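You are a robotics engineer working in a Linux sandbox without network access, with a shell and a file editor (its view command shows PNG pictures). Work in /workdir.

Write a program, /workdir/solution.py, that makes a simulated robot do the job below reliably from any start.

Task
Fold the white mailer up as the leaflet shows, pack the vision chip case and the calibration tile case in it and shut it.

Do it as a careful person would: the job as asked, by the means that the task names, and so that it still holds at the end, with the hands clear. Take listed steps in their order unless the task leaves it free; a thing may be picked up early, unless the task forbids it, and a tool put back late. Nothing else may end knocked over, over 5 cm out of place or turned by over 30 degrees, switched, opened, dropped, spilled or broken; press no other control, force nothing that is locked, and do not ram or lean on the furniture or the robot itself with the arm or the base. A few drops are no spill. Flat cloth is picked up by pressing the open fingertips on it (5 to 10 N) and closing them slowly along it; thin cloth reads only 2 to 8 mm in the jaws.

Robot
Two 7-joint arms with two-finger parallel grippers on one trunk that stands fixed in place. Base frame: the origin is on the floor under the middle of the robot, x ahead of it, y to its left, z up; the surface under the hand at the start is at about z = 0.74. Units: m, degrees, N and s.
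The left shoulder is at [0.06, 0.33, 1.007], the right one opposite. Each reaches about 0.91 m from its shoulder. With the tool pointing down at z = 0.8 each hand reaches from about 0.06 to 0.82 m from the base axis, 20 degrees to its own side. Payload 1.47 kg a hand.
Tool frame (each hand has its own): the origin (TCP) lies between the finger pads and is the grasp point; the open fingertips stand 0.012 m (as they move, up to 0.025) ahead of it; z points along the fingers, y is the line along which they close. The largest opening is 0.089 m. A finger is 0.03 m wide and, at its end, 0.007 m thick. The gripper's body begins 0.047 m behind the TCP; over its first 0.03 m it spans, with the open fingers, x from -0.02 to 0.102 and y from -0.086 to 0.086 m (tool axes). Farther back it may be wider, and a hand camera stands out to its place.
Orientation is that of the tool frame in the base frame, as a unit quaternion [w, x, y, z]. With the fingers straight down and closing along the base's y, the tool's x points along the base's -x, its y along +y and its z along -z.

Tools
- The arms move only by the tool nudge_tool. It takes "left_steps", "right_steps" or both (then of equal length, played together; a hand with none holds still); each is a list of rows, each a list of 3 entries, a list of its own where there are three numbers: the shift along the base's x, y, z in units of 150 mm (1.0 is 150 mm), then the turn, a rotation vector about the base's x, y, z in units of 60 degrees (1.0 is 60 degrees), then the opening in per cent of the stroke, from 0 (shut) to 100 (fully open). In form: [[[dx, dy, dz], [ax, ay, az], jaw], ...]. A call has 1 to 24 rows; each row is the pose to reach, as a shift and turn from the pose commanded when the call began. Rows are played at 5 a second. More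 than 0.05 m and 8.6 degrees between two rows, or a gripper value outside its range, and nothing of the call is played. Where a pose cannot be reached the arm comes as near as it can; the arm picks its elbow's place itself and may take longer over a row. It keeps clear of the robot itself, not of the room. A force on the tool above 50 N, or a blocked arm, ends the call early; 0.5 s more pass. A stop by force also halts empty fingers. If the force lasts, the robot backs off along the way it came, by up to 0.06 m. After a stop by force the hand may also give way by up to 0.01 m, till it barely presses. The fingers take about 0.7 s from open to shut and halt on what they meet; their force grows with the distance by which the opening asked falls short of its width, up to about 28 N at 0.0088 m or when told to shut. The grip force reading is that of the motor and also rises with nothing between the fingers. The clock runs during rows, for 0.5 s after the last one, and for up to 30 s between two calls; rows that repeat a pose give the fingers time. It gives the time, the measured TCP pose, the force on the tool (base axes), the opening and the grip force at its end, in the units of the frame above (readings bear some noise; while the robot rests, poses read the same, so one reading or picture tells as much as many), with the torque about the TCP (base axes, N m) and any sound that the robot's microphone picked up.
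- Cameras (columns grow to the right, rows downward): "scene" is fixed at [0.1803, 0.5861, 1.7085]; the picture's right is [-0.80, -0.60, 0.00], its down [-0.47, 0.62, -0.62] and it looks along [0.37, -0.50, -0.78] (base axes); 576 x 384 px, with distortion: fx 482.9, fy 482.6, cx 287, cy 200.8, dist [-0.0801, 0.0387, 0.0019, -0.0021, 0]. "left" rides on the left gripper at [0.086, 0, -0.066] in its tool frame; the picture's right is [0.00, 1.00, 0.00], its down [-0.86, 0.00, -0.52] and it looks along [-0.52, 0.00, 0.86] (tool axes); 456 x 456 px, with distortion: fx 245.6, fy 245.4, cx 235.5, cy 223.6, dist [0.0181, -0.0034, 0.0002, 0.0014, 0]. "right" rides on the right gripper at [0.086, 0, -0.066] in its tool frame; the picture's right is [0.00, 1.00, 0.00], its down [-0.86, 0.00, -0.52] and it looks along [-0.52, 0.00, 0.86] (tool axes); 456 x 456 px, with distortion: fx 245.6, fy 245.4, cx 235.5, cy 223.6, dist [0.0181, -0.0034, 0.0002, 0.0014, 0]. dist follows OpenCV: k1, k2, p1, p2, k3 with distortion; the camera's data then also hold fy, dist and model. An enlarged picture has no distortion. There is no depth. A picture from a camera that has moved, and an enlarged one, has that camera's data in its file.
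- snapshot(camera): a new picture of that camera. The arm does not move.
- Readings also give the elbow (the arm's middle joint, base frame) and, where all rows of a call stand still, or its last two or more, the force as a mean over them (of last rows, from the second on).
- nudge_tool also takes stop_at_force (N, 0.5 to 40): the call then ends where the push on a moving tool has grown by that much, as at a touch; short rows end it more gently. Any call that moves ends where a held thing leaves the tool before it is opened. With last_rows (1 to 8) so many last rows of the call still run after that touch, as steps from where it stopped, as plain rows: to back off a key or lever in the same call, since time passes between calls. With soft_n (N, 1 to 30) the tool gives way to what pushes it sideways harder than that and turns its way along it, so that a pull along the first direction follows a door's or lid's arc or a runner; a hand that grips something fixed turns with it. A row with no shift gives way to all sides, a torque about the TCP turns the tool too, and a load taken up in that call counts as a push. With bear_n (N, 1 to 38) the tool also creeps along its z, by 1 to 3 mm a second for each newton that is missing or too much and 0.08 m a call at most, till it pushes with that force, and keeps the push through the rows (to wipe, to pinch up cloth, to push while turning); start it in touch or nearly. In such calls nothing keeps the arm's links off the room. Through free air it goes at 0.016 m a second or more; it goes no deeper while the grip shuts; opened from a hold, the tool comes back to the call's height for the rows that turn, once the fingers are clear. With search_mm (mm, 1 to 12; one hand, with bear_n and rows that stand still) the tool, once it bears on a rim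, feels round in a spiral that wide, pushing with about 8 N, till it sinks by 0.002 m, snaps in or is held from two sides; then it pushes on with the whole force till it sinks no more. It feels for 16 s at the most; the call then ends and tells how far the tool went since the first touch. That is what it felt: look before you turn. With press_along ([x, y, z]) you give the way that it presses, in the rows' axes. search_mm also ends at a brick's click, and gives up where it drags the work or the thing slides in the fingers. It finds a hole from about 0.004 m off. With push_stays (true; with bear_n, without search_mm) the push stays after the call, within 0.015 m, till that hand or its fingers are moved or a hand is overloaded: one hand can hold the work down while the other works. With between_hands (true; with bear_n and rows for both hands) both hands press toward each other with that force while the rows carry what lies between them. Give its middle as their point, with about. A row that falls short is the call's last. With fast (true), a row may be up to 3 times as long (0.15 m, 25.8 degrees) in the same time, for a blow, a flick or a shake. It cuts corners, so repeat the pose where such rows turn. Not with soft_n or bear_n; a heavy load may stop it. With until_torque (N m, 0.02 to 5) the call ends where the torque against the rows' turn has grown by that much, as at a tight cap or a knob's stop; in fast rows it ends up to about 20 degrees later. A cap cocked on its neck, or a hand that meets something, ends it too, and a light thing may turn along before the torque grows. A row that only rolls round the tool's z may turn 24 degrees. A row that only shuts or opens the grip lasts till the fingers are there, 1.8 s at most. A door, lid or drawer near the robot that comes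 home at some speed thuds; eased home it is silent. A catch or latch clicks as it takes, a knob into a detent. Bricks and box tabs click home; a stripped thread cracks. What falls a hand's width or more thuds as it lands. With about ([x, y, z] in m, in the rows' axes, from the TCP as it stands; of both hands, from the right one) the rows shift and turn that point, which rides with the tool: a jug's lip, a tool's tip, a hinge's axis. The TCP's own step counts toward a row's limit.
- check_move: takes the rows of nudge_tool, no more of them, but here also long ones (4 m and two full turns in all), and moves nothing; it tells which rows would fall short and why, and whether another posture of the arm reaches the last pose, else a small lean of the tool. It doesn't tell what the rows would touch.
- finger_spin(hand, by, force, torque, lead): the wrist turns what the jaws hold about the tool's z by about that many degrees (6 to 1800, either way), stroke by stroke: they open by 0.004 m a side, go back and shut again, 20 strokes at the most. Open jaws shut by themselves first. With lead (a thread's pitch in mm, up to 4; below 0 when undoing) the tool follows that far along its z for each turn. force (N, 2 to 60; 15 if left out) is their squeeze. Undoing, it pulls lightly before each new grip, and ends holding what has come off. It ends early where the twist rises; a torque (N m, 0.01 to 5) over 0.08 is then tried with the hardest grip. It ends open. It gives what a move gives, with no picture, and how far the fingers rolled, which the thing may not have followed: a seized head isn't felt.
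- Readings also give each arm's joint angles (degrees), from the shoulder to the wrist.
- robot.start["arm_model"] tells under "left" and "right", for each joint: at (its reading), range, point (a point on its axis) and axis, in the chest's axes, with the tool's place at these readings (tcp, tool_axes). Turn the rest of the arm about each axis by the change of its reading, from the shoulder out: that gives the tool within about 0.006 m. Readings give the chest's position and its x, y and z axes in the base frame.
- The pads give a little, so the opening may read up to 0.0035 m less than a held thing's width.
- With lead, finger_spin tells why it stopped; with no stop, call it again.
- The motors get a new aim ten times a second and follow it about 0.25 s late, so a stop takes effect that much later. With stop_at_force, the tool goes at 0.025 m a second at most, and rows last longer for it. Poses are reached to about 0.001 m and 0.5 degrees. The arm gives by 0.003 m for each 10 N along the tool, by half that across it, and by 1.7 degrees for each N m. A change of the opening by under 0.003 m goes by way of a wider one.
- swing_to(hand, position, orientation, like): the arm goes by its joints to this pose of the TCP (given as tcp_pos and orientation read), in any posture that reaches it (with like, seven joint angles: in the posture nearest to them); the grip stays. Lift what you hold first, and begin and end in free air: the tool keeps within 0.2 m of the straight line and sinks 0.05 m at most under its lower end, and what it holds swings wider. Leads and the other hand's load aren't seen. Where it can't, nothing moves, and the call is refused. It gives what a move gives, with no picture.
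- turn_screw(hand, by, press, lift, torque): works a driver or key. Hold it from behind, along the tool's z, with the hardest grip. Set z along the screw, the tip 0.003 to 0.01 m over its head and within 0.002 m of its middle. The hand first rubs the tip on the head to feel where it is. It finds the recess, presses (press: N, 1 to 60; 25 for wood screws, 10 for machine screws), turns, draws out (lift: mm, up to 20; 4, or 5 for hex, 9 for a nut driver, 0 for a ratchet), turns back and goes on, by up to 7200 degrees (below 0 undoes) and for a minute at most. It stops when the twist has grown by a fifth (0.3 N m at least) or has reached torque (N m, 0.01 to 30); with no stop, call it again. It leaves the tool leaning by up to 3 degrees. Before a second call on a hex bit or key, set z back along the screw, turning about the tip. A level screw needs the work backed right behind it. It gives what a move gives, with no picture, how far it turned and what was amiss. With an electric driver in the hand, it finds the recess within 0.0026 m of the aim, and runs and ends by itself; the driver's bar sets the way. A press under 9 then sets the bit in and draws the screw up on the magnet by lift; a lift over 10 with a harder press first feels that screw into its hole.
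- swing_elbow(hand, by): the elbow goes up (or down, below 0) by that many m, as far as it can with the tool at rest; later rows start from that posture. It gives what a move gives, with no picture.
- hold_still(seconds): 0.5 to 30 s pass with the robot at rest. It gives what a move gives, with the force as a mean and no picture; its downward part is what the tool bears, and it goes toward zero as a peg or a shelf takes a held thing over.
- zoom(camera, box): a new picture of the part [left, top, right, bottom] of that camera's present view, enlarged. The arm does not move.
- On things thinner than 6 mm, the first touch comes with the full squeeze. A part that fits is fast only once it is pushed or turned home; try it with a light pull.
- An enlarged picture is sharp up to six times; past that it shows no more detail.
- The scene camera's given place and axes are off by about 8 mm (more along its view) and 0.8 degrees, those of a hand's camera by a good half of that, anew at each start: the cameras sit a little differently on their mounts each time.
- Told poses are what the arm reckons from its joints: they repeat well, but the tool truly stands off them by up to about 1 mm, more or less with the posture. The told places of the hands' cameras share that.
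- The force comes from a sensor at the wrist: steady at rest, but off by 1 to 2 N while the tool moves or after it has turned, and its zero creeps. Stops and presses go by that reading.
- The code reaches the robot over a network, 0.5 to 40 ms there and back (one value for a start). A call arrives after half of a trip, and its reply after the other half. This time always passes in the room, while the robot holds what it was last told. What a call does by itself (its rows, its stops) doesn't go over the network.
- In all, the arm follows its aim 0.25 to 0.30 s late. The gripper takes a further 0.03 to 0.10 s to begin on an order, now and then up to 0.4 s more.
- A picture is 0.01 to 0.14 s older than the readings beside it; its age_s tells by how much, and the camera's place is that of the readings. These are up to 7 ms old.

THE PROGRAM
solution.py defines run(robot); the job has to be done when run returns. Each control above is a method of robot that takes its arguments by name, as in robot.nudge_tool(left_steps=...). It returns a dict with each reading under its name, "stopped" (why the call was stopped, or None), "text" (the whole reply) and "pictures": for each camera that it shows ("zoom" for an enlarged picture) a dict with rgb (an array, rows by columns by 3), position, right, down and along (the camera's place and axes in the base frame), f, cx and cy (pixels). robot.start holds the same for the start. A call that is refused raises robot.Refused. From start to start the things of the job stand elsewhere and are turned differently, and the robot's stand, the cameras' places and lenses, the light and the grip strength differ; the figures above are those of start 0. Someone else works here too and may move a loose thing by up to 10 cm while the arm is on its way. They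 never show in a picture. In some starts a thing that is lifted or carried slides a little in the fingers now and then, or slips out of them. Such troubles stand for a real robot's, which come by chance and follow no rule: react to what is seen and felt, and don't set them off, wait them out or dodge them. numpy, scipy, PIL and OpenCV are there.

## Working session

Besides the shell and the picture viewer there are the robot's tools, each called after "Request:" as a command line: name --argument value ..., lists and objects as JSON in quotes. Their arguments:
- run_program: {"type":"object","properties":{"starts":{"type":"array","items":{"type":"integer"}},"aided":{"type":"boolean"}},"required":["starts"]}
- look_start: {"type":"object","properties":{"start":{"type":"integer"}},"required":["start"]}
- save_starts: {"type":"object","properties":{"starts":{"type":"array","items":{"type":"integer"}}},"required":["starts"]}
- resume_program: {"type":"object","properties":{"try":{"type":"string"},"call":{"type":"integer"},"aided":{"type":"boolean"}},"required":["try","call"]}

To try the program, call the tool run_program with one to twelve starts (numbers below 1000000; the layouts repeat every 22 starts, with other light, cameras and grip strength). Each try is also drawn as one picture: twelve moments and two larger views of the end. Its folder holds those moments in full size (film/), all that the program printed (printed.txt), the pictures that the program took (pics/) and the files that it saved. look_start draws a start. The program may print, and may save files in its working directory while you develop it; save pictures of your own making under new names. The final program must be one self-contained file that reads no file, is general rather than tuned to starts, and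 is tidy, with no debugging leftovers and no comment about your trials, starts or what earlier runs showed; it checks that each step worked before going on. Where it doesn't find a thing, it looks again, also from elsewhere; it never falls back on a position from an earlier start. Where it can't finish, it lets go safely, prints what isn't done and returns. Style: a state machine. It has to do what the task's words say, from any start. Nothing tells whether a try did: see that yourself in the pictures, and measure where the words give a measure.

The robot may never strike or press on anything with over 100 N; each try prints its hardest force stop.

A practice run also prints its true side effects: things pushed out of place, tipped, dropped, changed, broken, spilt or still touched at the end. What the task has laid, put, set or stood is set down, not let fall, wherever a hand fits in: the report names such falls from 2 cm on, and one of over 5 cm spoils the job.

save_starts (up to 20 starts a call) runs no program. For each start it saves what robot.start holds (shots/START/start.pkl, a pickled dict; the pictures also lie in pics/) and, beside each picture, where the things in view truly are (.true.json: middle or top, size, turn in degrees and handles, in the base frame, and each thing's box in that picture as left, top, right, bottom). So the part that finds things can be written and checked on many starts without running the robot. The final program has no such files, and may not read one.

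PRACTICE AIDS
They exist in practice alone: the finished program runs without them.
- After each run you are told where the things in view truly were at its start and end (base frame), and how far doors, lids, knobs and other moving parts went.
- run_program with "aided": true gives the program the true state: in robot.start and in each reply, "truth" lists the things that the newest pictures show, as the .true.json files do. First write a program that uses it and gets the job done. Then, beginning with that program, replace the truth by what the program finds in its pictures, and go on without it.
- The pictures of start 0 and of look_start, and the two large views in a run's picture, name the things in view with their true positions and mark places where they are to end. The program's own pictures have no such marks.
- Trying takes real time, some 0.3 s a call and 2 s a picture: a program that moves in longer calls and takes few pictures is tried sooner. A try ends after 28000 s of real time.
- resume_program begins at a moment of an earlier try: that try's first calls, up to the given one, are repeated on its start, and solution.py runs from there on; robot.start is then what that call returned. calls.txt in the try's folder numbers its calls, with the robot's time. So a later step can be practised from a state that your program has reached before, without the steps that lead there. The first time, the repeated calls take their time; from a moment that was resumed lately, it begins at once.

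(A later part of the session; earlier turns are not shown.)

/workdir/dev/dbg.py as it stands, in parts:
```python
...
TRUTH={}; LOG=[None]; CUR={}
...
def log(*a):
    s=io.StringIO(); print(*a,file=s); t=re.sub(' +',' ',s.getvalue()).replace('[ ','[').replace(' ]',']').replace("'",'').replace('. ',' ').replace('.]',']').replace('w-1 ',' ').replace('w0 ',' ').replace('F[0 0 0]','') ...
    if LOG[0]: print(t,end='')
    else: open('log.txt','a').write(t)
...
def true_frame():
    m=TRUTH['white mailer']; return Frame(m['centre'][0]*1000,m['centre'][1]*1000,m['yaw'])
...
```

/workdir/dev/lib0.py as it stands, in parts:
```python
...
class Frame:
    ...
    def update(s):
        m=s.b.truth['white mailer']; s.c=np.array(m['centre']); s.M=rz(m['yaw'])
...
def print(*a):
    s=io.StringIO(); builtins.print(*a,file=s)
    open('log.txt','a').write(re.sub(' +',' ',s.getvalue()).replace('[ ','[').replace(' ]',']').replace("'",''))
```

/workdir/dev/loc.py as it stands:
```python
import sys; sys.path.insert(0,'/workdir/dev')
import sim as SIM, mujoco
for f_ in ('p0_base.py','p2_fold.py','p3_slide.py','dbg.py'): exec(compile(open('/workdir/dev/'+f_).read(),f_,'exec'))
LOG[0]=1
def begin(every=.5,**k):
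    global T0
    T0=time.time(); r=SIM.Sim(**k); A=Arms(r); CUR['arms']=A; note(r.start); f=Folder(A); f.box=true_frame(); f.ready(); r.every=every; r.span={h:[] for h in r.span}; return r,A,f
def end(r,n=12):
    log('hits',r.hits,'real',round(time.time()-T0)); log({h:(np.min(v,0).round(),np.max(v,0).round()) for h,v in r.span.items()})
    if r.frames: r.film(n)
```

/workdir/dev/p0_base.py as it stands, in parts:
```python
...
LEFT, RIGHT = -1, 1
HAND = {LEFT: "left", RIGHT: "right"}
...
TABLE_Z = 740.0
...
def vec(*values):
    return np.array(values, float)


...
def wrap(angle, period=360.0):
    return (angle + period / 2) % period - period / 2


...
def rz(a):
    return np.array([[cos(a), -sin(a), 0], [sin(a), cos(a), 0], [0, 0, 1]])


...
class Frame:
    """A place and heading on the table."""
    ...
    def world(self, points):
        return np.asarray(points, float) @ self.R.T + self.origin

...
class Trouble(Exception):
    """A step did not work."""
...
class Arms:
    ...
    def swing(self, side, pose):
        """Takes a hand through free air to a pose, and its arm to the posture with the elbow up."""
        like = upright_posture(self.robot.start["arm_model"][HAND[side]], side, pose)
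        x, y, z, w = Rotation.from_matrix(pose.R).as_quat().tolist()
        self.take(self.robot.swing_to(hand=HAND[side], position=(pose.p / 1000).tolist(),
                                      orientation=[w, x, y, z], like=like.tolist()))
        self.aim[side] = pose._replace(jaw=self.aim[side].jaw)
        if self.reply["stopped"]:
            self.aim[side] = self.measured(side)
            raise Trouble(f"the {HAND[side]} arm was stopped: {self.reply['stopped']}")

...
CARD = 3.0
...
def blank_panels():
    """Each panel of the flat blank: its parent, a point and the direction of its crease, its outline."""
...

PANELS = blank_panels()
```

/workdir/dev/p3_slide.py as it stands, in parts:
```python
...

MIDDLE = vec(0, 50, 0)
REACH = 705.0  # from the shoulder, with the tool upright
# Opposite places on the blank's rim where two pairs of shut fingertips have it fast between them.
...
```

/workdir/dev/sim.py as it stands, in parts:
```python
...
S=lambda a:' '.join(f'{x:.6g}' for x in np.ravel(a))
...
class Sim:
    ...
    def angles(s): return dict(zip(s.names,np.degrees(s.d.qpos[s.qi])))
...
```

View /workdir/view/a.png

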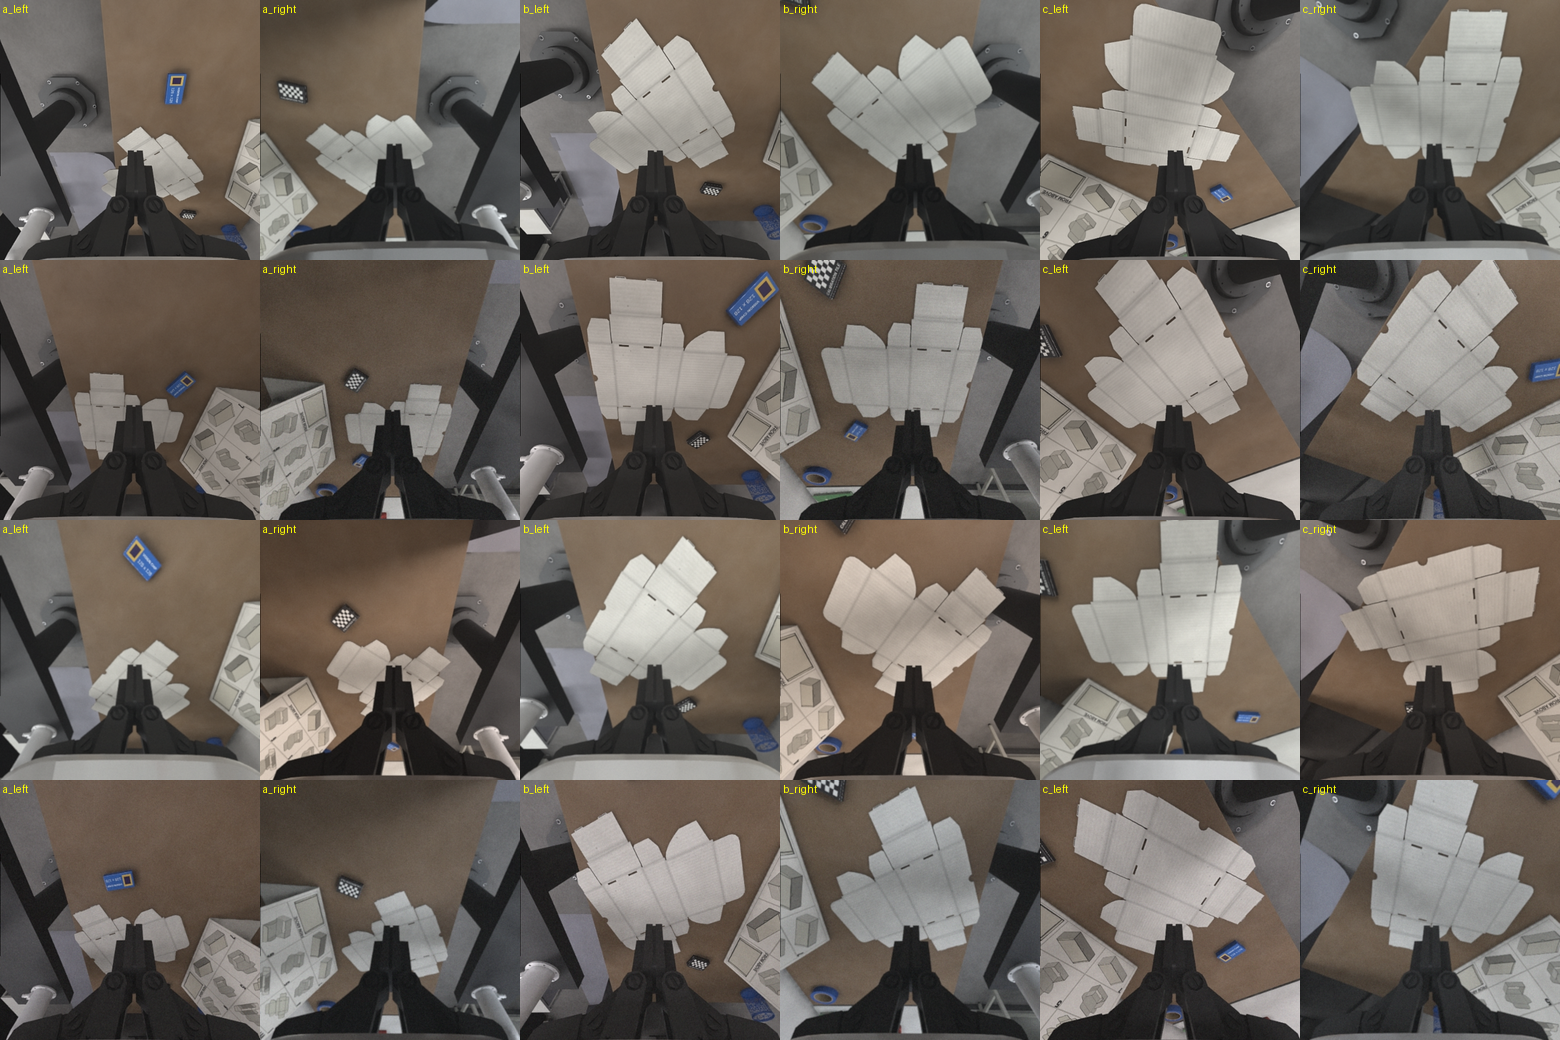

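```bash
cd /workdir && ls runs/*/*.pkl | wc -l; ls runs/0[0-2]*/*.pkl | head -30 | tr '\n' ' '; python3 - <<'E'
import glob,pickle,numpy as np,cv2
fs=sorted(glob.glob('runs/03[12]*/b_*.pkl'))
ims=[]
for f in fs:
    p=pickle.load(open(f,'rb'))['pic']; a=cv2.GaussianBlur(p['rgb'].astype(np.float32),(0,0),.8)+1
    c=np.log(a[...,0]/a[...,2]); v=a.mean(-1); top=c[:260]; vt=v[:260]
    t=np.percentile(top,85); T=top>t-.12; N=(top<t-.25)&(vt>np.median(vt[T])*1.3)
    print(f[5:],'table %.2f sd %.3f v %.0f'%(np.median(top[T]),top[T].std(),np.median(vt[T])),'card %.2f sd %.3f v %.0f'%(np.median(top[N]),top[N].std(),np.median(vt[N])),'finger %.0f'%np.percentile(v[300:340,220:245],90),round(p['f']),round(p['cx']),round(p['cy']))
    ims.append(np.clip((c-np.median(top[N]))*400+50,0,255))
o=np.vstack([np.hstack(ims[:4]),np.hstack(ims[4:8])]).astype(np.uint8); cv2.imwrite('view/a.png',cv2.resize(o,None,fx=.7,fy=.7,interpolation=cv2.INTER_AREA))
E
```

```text
48
runs/003_start2/g-90_0.pkl runs/003_start2/g-90_100.pkl runs/003_start2/g-90_50.pkl runs/003_start2/g-90_all.pkl runs/003_start2/g0_0.pkl runs/003_start2/g0_100.pkl runs/003_start2/g0_50.pkl runs/003_start2/g0_all.pkl runs/003_start2/top.pkl runs/003_start2/z0.pkl runs/003_start2/z1.pkl runs/003_start2/z2.pkl runs/003_start2/z3.pkl runs/003_start2/z4.pkl runs/004_start8/g-90_0.pkl runs/004_start8/g-90_100.pkl runs/004_start8/g-90_50.pkl runs/004_start8/g-90_all.pkl runs/004_start8/g0_0.pkl runs/004_start8/g0_100.pkl runs/004_start8/g0_50.pkl runs/004_start8/g0_all.pkl runs/007_start8/edge.pkl runs/013_start8/stiff.pkl 031_start18/b_left.pkl table 0.38 sd 0.025 v 97 card 0.06 sd 0.023 v 174 finger 47 246 236 224
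031_start18/b_right.pkl table 0.33 sd 0.026 v 96 card 0.02 sd 0.009 v 156 finger 33 246 236 224
032_start15/b_left.pkl table 0.38 sd 0.034 v 84 card 0.08 sd 0.058 v 162 finger 46 246 236 224
032_start15/b_right.pkl table 0.33 sd 0.027 v 81 card 0.04 sd 0.014 v 149 finger 35 246 236 224
032_start3/b_left.pkl table 0.34 sd 0.026 v 112 card 0.04 sd 0.026 v 206 finger 53 246 236 224
032_start3/b_right.pkl table 0.45 sd 0.030 v 99 card 0.14 sd 0.013 v 164 finger 38 246 236 224
032_start5/b_left.pkl table 0.35 sd 0.027 v 92 card 0.05 sd 0.019 v 176 finger 47 246 236 224
032_start5/b_right.pkl table 0.28 sd 0.031 v 86 card -0.01 sd 0.013 v 149 finger 33 246 236 224
```

View /workdir/view/a.png

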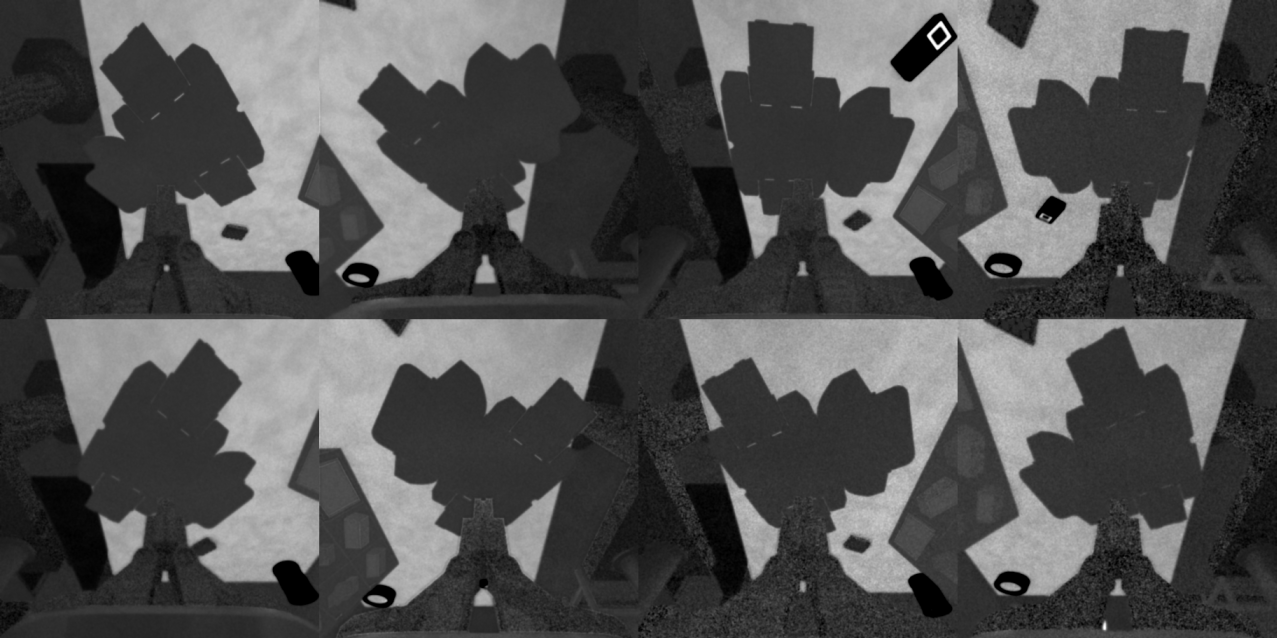

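```bash
cd /workdir && cat > dev/p1_see.py <<'E'
def panel_solids(angles):
    """The corners of each panel, in the mailer's frame, with the creases bent to these angles."""
    placed, solids = {None: (np.eye(3), np.zeros(3))}, []
    for name, panel in PANELS.items():
        R, shift = placed[panel.parent]
        bend = cv2.Rodrigues(panel.axis * np.radians(angles.get(name, 0.0)))[0]
        R, shift = placed[name] = R @ bend, shift + R @ (panel.pivot - bend @ panel.pivot)
        solids.append(np.vstack([panel.outline + (0, 0, z) for z in (-CARD / 2, CARD / 2)]) @ R.T + shift)
    return solids


def frame_of(state):
    return Frame(state["x"], state["y"], state["yaw"])


def mailer_solids(state):
    frame = frame_of(state)
    return [frame.world(solid) for solid in panel_solids(state)]


def case_solids(state):
    corners = vec(*itertools.product((-0.5, 0.5), (-0.5, 0.5), (0, 1)))
    return [frame_of(state).world(corners * state["size"])]


# ---------------------------------------------------------------- seeing

PLACE = ["x", "y", "yaw"]
MOUNT = {side: [(side, index) for index in range(6)] for side in HAND}


def blur(image, sigma):
    return cv2.GaussianBlur(np.float32(image), (0, 0), sigma)


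class View:
    """A hand camera's picture, with its pixels told apart by how their colour differs from the table's."""

    def __init__(self, side, picture, jaw):
        self.side = side
        self.position = 1000 * vec(*picture["position"])
        self.axes = vec(picture["right"], picture["down"], picture["along"])
        self.focal, self.centre = vec(picture["f"], picture["fy"]), vec(picture["cx"], picture["cy"])
        lens = np.diag([*self.focal, 1.0])
        lens[:2, 2] = self.centre
        rgb = blur(cv2.undistort(np.ascontiguousarray(picture["rgb"]), lens, vec(*picture["dist"])), 0.7) + 1
        self.open = self.past_fingers(rgb.shape[:2], jaw)
        warmth, light = np.log(rgb[..., 0] / rgb[..., 2]), rgb.mean(axis=2)
        smooth = blur(warmth, 3)
        wood = self.open & (smooth > np.percentile(smooth[self.open], 93) - 0.12)
        warmth, light = warmth - np.median(warmth[wood]), light / np.median(light[wood])
        self.table = np.clip((warmth + 0.26) / 0.16, 0, 1) * (light > 0.4)
        self.blue = (warmth < -0.62) & (light > 0.4)
        self.black = (warmth < -0.15) & (light < 0.72) & ~self.blue

    def past_fingers(self, shape, jaw):
        """The pixels that the gripper does not hide."""
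        mask = np.pad(np.ones(np.subtract(shape, 12), np.uint8), 6)
        pad = jaw / 2
        finger = vec((pad - 9, 6, 120), (pad + 18, 6, 120), (pad + 24, 33, 80), (pad + 80, 50, 70), (pad - 9, 75, 70))
        for side in HAND:
            pixels = finger[:, :2] * (side, 1) / finger[:, 2:] * self.focal + self.centre
            cv2.fillPoly(mask, [np.int32(pixels)], 0)
        mask[int(self.centre[1] + 0.7 * self.focal[1]):] = 0
        return mask > 0

    def camera(self, state):
        """The camera's place and axes, corrected for how it sits on its mount."""
        mount = vec(*[state.get(key, 0.0) for key in MOUNT[self.side]])
        return self.position + mount[:3] @ self.axes, cv2.Rodrigues(mount[3:] / 400)[0] @ self.axes

    def project(self, state, points):
        position, axes = self.camera(state)
        local = (points - position) @ axes.T
        return local[..., :2] / np.maximum(local[..., 2:], 20) * self.focal + self.centre

    def ground(self, state, pixels, height=0.0):
        """Where the rays of these pixels come down to a height over the table."""
        position, axes = self.camera(state)
        rays = ((pixels - self.centre) / self.focal) @ axes[:2] + axes[2]
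        return position + rays * (TABLE_Z + height - position[2]) / np.minimum(rays[..., 2:], -0.01)

    def draw(self, state, solids, shrink=1, fine=3):
        """How much of each pixel these convex solids cover."""
        size = np.floor_divide(self.open.shape, shrink)
        image = np.zeros(size * fine, np.uint8)
        pixels = np.int32(np.round(16 * ((self.project(state, np.vstack(solids)) + 0.5) * fine / shrink - 0.5)))
        for corners in np.split(pixels, np.cumsum([len(solid) for solid in solids[:-1]], dtype=int)):
            cv2.fillConvexPoly(image, cv2.convexHull(corners), 255, shift=4)
        return np.float32(cv2.resize(image, size[::-1], interpolation=cv2.INTER_AREA)) / 255


class Outline:
    """Fits a model to what is seen of a thing: per view, the pixels that show it and those that can tell."""

    def __init__(self, solids, sights):
        self.solids = solids
        self.sights = {shrink: [(view, *(cv2.resize(np.float32(mask), None, fx=1 / shrink, fy=1 / shrink,
                                                    interpolation=cv2.INTER_AREA) for mask in masks))
                                for view, *masks in sights] for shrink in (1, 2, 4)}

    def errors(self, state, shrink):
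        solids = self.solids(state)
        return [(view.draw(state, solids, shrink) - seen) * known for view, seen, known in self.sights[shrink]]

    def cost(self, state, shrink=4):
        return sum(float((error ** 2).sum()) for error in self.errors(state, shrink)) * shrink ** 2

    def misfit(self, state):
        """The wrong pixels on and near the model, as a share of its own."""
        wrong = area = 0.0
        for view, seen, known in self.sights[2]:
            model = view.draw(state, self.solids(state), 2)
            wrong += ((abs(model - seen) > 0.7) * known * cv2.dilate(model, np.ones((15, 15)))).sum()
            area += (model * known).sum()
        return (wrong + 5) / (area + 5)

    def fit(self, state, free, scales=((4, 4.0), (4, 1.5), (2, 1.2))):
        """Gauss-Newton steps on the blurred difference, from coarse to fine."""
        def residual(values):
            return np.concatenate([blur(error, sigma).ravel()
                                   for error in self.errors({**state, **dict(zip(free, values))}, shrink)])

        first = values = vec(*[state.get(key, 0.0) for key in free])
        for shrink, sigma in scales:
            for _ in range(6):
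                slopes = np.array([residual(values + step) - residual(values - step)
                                   for step in np.eye(len(free)) * shrink * 0.6], float) / (shrink * 1.2)
                prior = 0.02 / shrink ** 2
                step = np.linalg.solve(slopes @ slopes.T + prior * np.eye(len(free)),
                                       slopes @ residual(values) + prior * (values - first))
                values = values - step / max(1, abs(step).max() / (4 * shrink))
                if abs(step).max() < 0.1 * shrink:
                    break
        return {**state, **dict(zip(free, values))}


def table_edge(state, views):
    """The x of the table's near edge."""
    xs, firsts = np.arange(200.0, 620), []
    for view in views:
        rows = view.position[1] + view.side * np.arange(0, 260, 5)
        pixels = np.float32(view.project(state, np.stack(np.broadcast_arrays(xs, rows[:, None], TABLE_Z), axis=2)))
        table = cv2.remap(np.float32(view.table * view.open), pixels, None, cv2.INTER_LINEAR) > 0.65
        table = cv2.morphologyEx(np.uint8(table), cv2.MORPH_OPEN, np.ones((3, 21)))
        firsts += [xs[row.argmax()] for row in table if row.any()]
    if len(firsts) < 15:
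        raise Trouble("the table's edge is not to be seen")
    return float(np.percentile(firsts, 35))


def mailer_outline(state, views):
    sights = []
    for view in views:
        x, y, _ = np.moveaxis(view.ground(state, np.moveaxis(np.indices(view.open.shape)[::-1], 0, 2)), 2, 0)
        over_table = (x > state["edge"] + 4) & (x < state["edge"] + 450) & (abs(y) < 490)
        cases = cv2.morphologyEx(np.uint8(blur(view.blue | view.black, 2.5) > 0.3), cv2.MORPH_CLOSE, np.ones((11, 11)))
        sights.append((view, 1 - view.table, view.open & over_table & (cv2.dilate(cases, np.ones((5, 5))) == 0)))
    return Outline(mailer_solids, sights)


def find_blank(state, views):
    """The flat blank, wherever it lies and however it is turned."""
    outline = mailer_outline(state, views)

    def best_at(yaw):
        spots = itertools.product(state["edge"] + np.arange(60, 330, 65), np.arange(-195, 196, 65))
        return min(({**state, **dict(zip(PLACE, (*(spot - (rz(yaw) @ MIDDLE)[:2]), yaw)))} for spot in spots),
                   key=outline.cost)

    rough = [outline.fit(best_at(yaw), PLACE, [(4, 4.0)]) for yaw in range(-180, 180, 30)]
    return outline.fit(min(rough, key=outline.cost), PLACE)


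def find_case(state, view, case):
    """Where a case lies, if this view shows it."""
    colour = blur(getattr(view, case.colour) & view.open, 1.0) > 0.4
    count, blobs = cv2.connectedComponents(cv2.morphologyEx(np.uint8(colour), cv2.MORPH_CLOSE, np.ones((5, 5))))
    found = []
    for index in range(1, count):
        hull = cv2.convexHull(cv2.findNonZero(np.uint8(blobs == index)))
        rim = np.float32(view.ground(state, hull[:, 0], case.size[2] / 2)[:, :2])
        (x, y), sides, yaw = cv2.minAreaRect(rim)
        if x < state["edge"] or not np.allclose(sorted(sides), sorted(case.size[:2]), rtol=0.55):
            continue
        seen = cv2.fillConvexPoly(np.zeros(colour.shape, np.uint8), hull, 1)
        outline = Outline(case_solids, [(view, seen, view.open)])
        for turn in (0, 90):
            fitted = outline.fit({**state, "size": case.size, "x": x, "y": y, "yaw": yaw + turn}, PLACE, [(2, 1.5)])
            found.append((outline.cost(fitted, 2) / seen.sum(), frame_of(fitted)))
    misfit, frame = min(found, key=lambda pair: pair[0], default=(1.0, None)); CUR['misfit']=misfit
    return frame if misfit < 0.12 else None


E
python3 - <<'E'
s=open('dev/p0_base.py').read()
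s=s.replace('''PANELS = blank_panels()
''','''PANELS = blank_panels()
MIDDLE = vec(0, 50, 0)

Case = namedtuple("Case", "name side colour size")
CASES = [Case("vision chip case", LEFT, "blue", (85, 48, 18)),
         Case("calibration tile case", RIGHT, "black", (70, 52, 18))]

''')
open('dev/p0_base.py','w').write(s)
s=open('dev/p3_slide.py').read().replace("MIDDLE = vec(0, 50, 0)\n",""); open('dev/p3_slide.py','w').write(s)
E
sed -i "s/('p0_base.py','p2_fold.py'/('p0_base.py','p1_see.py','p2_fold.py'/" dev/loc.py
cat >> dev/loc.py <<'E'
def overlay(view,rgb,state,solids,known=None):
    lens=np.diag([*view.focal,1.]); lens[:2,2]=view.centre
    im=cv2.resize(cv2.undistort(rgb['rgb'],lens,vec(*rgb['dist'])),None,fx=2,fy=2,interpolation=cv2.INTER_CUBIC)
    k=cv2.resize(np.uint8(view.open if known is None else known>.5),None,fx=2,fy=2); im[k==0]=im[k==0]*[.6,.8,.6]
    for s in solids: cv2.polylines(im,[cv2.convexHull(np.int32((view.project(state,s)*2+.5)*16))],True,(255,0,0),1,cv2.LINE_AA,4)
    return im
def sheet(ims,cols,w):
    ims=[cv2.resize(i,(w,w*i.shape[0]//i.shape[1]),interpolation=cv2.INTER_AREA) for i in ims]; ims+=[ims[0]*0]*(-len(ims)%cols)
    cv2.imwrite('/workdir/view/a.png',np.vstack([np.hstack(ims[i:i+cols]) for i in range(0,len(ims),cols)])[...,::-1])
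E
cat > /tmp/v1.py <<'E'
exec(open('/workdir/dev/loc.py').read())
import glob
ims=[]
for d in sorted(glob.glob('/workdir/runs/03[12]*')):
    D={(t,s):pickle.load(open(f'{d}/{t}_{HAND[s]}.pkl','rb')) for t in 'abc' for s in HAND}
    V={k:View(k[1],v['pic'],v['jaw']) for k,v in D.items()}; TRUTH.update(D['c',1]['truth']); T=true_frame()
    t=time.time(); S={}; A=[V['a',s] for s in HAND]; B=[V[t_,s] for t_ in 'bc' for s in HAND]
    S['edge']=e0=table_edge(S,A); S=find_blank(S,B[:2]); t1=time.time()
    err=lambda S:vec(S['x']-T.x,S['y']-T.y,wrap(S['yaw']-T.yaw))
    e1=err(S); O=mailer_outline(S,B); m0=O.misfit(S); S=O.fit(S,PLACE+MOUNT[-1]+MOUNT[1],[(4,1.5),(2,1.2)]); S['edge']=table_edge(S,A); t2=time.time()
    log(d[-7:],'edge',e0,S['edge'],[table_edge(S,[v]) for v in A],e1,err(S),'misfit %.3f %.3f'%(m0,O.misfit(S)),[vec(*[S[k] for k in MOUNT[s]]) for s in HAND],'t %.1f %.1f'%(t1-t,t2-t1))
    log('  single',[err(mailer_outline(S,[v]).fit(S,PLACE)) for v in A+B])
    for c in CASES:
        t=TRUTH[c.name]; o=[]
        for k,v in V.items():
            f=find_case(S,v,c); o.append(f"{k[0]}{k[1]}:{CUR['misfit']:.2f}"+(str(vec(f.x-t['centre'][0]*1000,f.y-t['centre'][1]*1000,wrap(f.yaw-t['yaw'],180))) if f else ''))
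        log('  ',c.colour,*o)
    ims+=[overlay(v,D[k]['pic'],S,mailer_solids(S),kn) for k,(v,_,kn) in zip([('b',-1),('c',1)],O.sights[1][::3])]
sheet(ims[:6],3,500)
E
python3 /tmp/v1.py
```

```text
start18 edge 464.0 464.6 [467.0, 462.0] [0.6 -1.3 0.6] [0.2 0.4 -1.6] misfit 0.038 0.004 [([5 , -4 , -1.1, -2.3, 2.3, -5.1]), ([5 , -0.8, 0.3, 2 , 0.9, -13])] t 1.5 1.1
 single [([-6.8, 1.9, -1.5]), ([5.7, -3.7, -1.6]), ([0.3, 0.4, -1.7]), ([0.1, 0.5, -1.5]), ([0.4, 0.4, -1.6]), ([0 , 0.2, -1.7])]
 blue a-1:0.02[2.3 0.3 -0.9] a1:1.00 b-1:0.13 b1:1.00 c-1:1.00 c1:1.00
 black a-1:1.00 a1:0.38 b-1:0.13 b1:1.00 c-1:1.00 c1:1.00
start15 edge 315.0 316.0 [315.0, 319.0] [1.6 0.2 0.3] [0.5 -2.4 0.9] misfit 0.029 0.004 [([-3.6, 0.2, 4.5, 2 , -5.7, 7.7]), ([-2.1, -5.2, 1.8, 3.3, -6.9, 7.9])] t 0.9 0.9
 single [([3.4, -2.4, 0.6]), ([-4.3, -5 , 1.2]), ([-0.6, -1.1, 0.6]), ([-0.1, -3.8, 1.2]), ([0.8, -1.3, 0.8]), ([0.9, -3.1, 0.8])]
 blue a-1:0.01[0.6 1.4 1.7] a1:1.00 b-1:0.02[-4.5 1.8 1.5] b1:0.12[-5.8 -0.8 0.8] c-1:1.00 c1:0.01[-3.3 1.6 1.5]
 black a-1:1.00 a1:1.01 b-1:0.67 b1:0.66 c-1:0.04[4 2.6 -3.9] c1:1.00
_start3 edge 368.0 366.05 [366.0, 367.0] [0.6 -1.9 -0.2] [0.7 1 -1.3] misfit 0.020 0.002 [([2.7, 0.4, -6 , 1.7, 4 , -5.6]), ([2.2, -1.5, 4.5, 2.2, 2.6, -7.5])] t 0.9 1.0
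 single [([-5.6, 1.9, -1.6]), ([4.5, -1 , -1.1]), ([0.3, 2 , -1.7]), ([-0 , 0.3, -1.2]), ([0.9, 1.6, -1.3]), ([0.6, 0.7, -1.4])]
 blue a-1:0.01[3.2 -0.4 -1.2] a1:1.00 b-1:1.00 b1:1.00 c-1:0.18 c1:1.00
 black a-1:1.00 a1:1.40 b-1:1.00 b1:1.00 c-1:0.02[-4.5 -1.4 -4.1] c1:1.00
_start5 edge 317.0 317.0 [317.0, 318.0] [1.9 -1.8 -0.2] [1.8 -3.8 1.8] misfit 0.043 0.002 [([-5 , 0.1, 7 , 3.7, -7.5, 13.7]), ([-4.5, -0.5, 3.8, 4.4, -8.4, 14.6])] t 1.0 1.0
 single [([11.3, -3.7, 1.6]), ([-7.2, -6.2, 1.9]), ([1.3, -3.4, 1.6]), ([1.9, -4.1, 1.9]), ([1.6, -3.7, 1.9]), ([1.8, -3.8, 1.7])]
 blue a-1:0.01[1.8 -3.9 2.3] a1:1.00 b-1:1.00 b1:1.00 c-1:0.16 c1:1.00
 black a-1:1.00 a1:1.65 b-1:1.00 b1:0.16 c-1:0.47 c1:1.00
```

View /workdir/view/a.png

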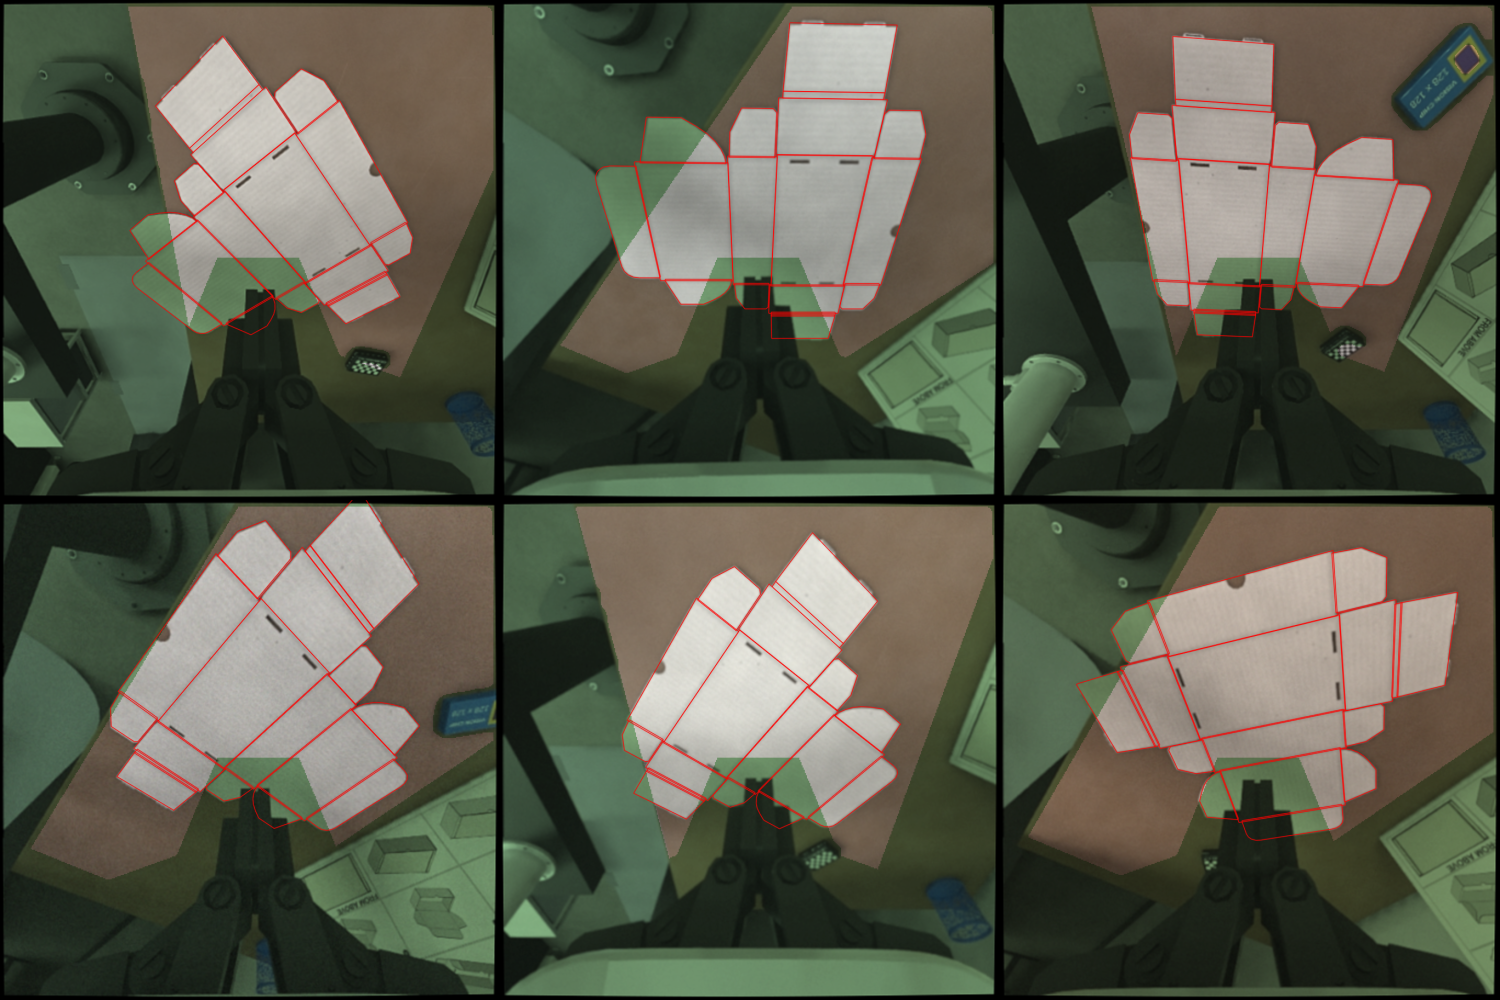

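```bash
cd /workdir && sed -i 's/O=mailer_outline(S,B)/O=mailer_outline(S,B+A)/' /tmp/v1.py && python3 /tmp/v1.py | grep -v "^ b"; cat > /tmp/v2.py <<'E'
exec(open('/workdir/dev/loc.py').read())
import glob
ims=[]
for d in sorted(glob.glob('/workdir/runs/03[12]*')):
    D=pickle.load(open(f'{d}/a_right.pkl','rb')); v=View(1,D['pic'],0); t=D['truth']['calibration tile case']
    u=v.project({},vec(*t['centre'])*1000).round().astype(int); sl=np.s_[u[1]-40:u[1]+40,u[0]-40:u[0]+40]
    ims+=[cv2.resize(x,None,fx=4,fy=4,interpolation=cv2.INTER_NEAREST) for x in (D['pic']['rgb'][sl],np.uint8(np.dstack([v.table,v.black,v.blue])[sl]*255))]
sheet(ims,4,320)
E
python3 /tmp/v2.py
```

```text
start18 edge 464.0 465.0 [467.0, 464.0] [0.6 -1.3 0.6] [-0.4 1.8 -0.4] misfit 0.037 0.004 [([0 , -5 , -1.2, -1.3, -3 , 1.8]), ([1.1, -1.4, -0.1, 3 , -3.7, -5.4])] t 1.7 1.4
 single [([-0.9, 4 , -0.3]), ([0.5, 0 , -0.4]), ([-0 , 1.5, -0.4]), ([-1 , 2.3, -0.3]), ([0.1, 1.8, -0.4]), ([-0.7, 1.6, -0.4])]
start15 edge 315.0 317.0 [317.0, 319.0] [1.6 0.2 0.3] [0.6 -1.7 -0] misfit 0.029 0.005 [([-0.5, 1.1, 4.3, 1.5, -2.3, 2.7]), ([-0.9, -4.1, 2 , 2.2, -4.7, 1.1])] t 1.0 1.6
 single [([-0.1, -1.2, -0.2]), ([0.8, -3.4, 0.1]), ([-0.7, -0.5, -0.3]), ([0.4, -3 , 0.2]), ([0.5, -0.5, -0]), ([0.9, -2.4, -0.3])]
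_start3 edge 368.0 367.0 [366.0, 368.0] [0.6 -1.9 -0.2] [0.2 0.4 -0.4] misfit 0.020 0.002 [([-0.8, -0.6, -6 , 2.6, 0.1, -0.2]), ([-1 , -0.7, 4.2, 1.8, -0.9, -1.9])] t 1.5 2.0
 single [([-1 , 1.7, -0.8]), ([0.5, -0.9, -0.3]), ([0.2, 1.3, -0.7]), ([-0.6, -0.2, -0.2]), ([0.5, 0.8, -0.3]), ([-0.1, -0.1, -0.4])]
_start5 edge 317.0 319.05 [319.7, 318.85] [1.9 -1.8 -0.2] [1.1 -2.3 -0.2] misfit 0.043 0.003 [([1.7, 2.1, 7.1, 2.2, 0.1, 2]), ([2 , -1.5, 3.6, 5.2, -0.9, 2.7])] t 1.1 1.4
 single [([1.9, -1.6, -0.3]), ([1.3, -3.3, -0.2]), ([0.1, -2.4, -0.4]), ([1.7, -2.7, -0.1]), ([0.4, -2 , -0.1]), ([1.6, -2.1, -0.3])]
```

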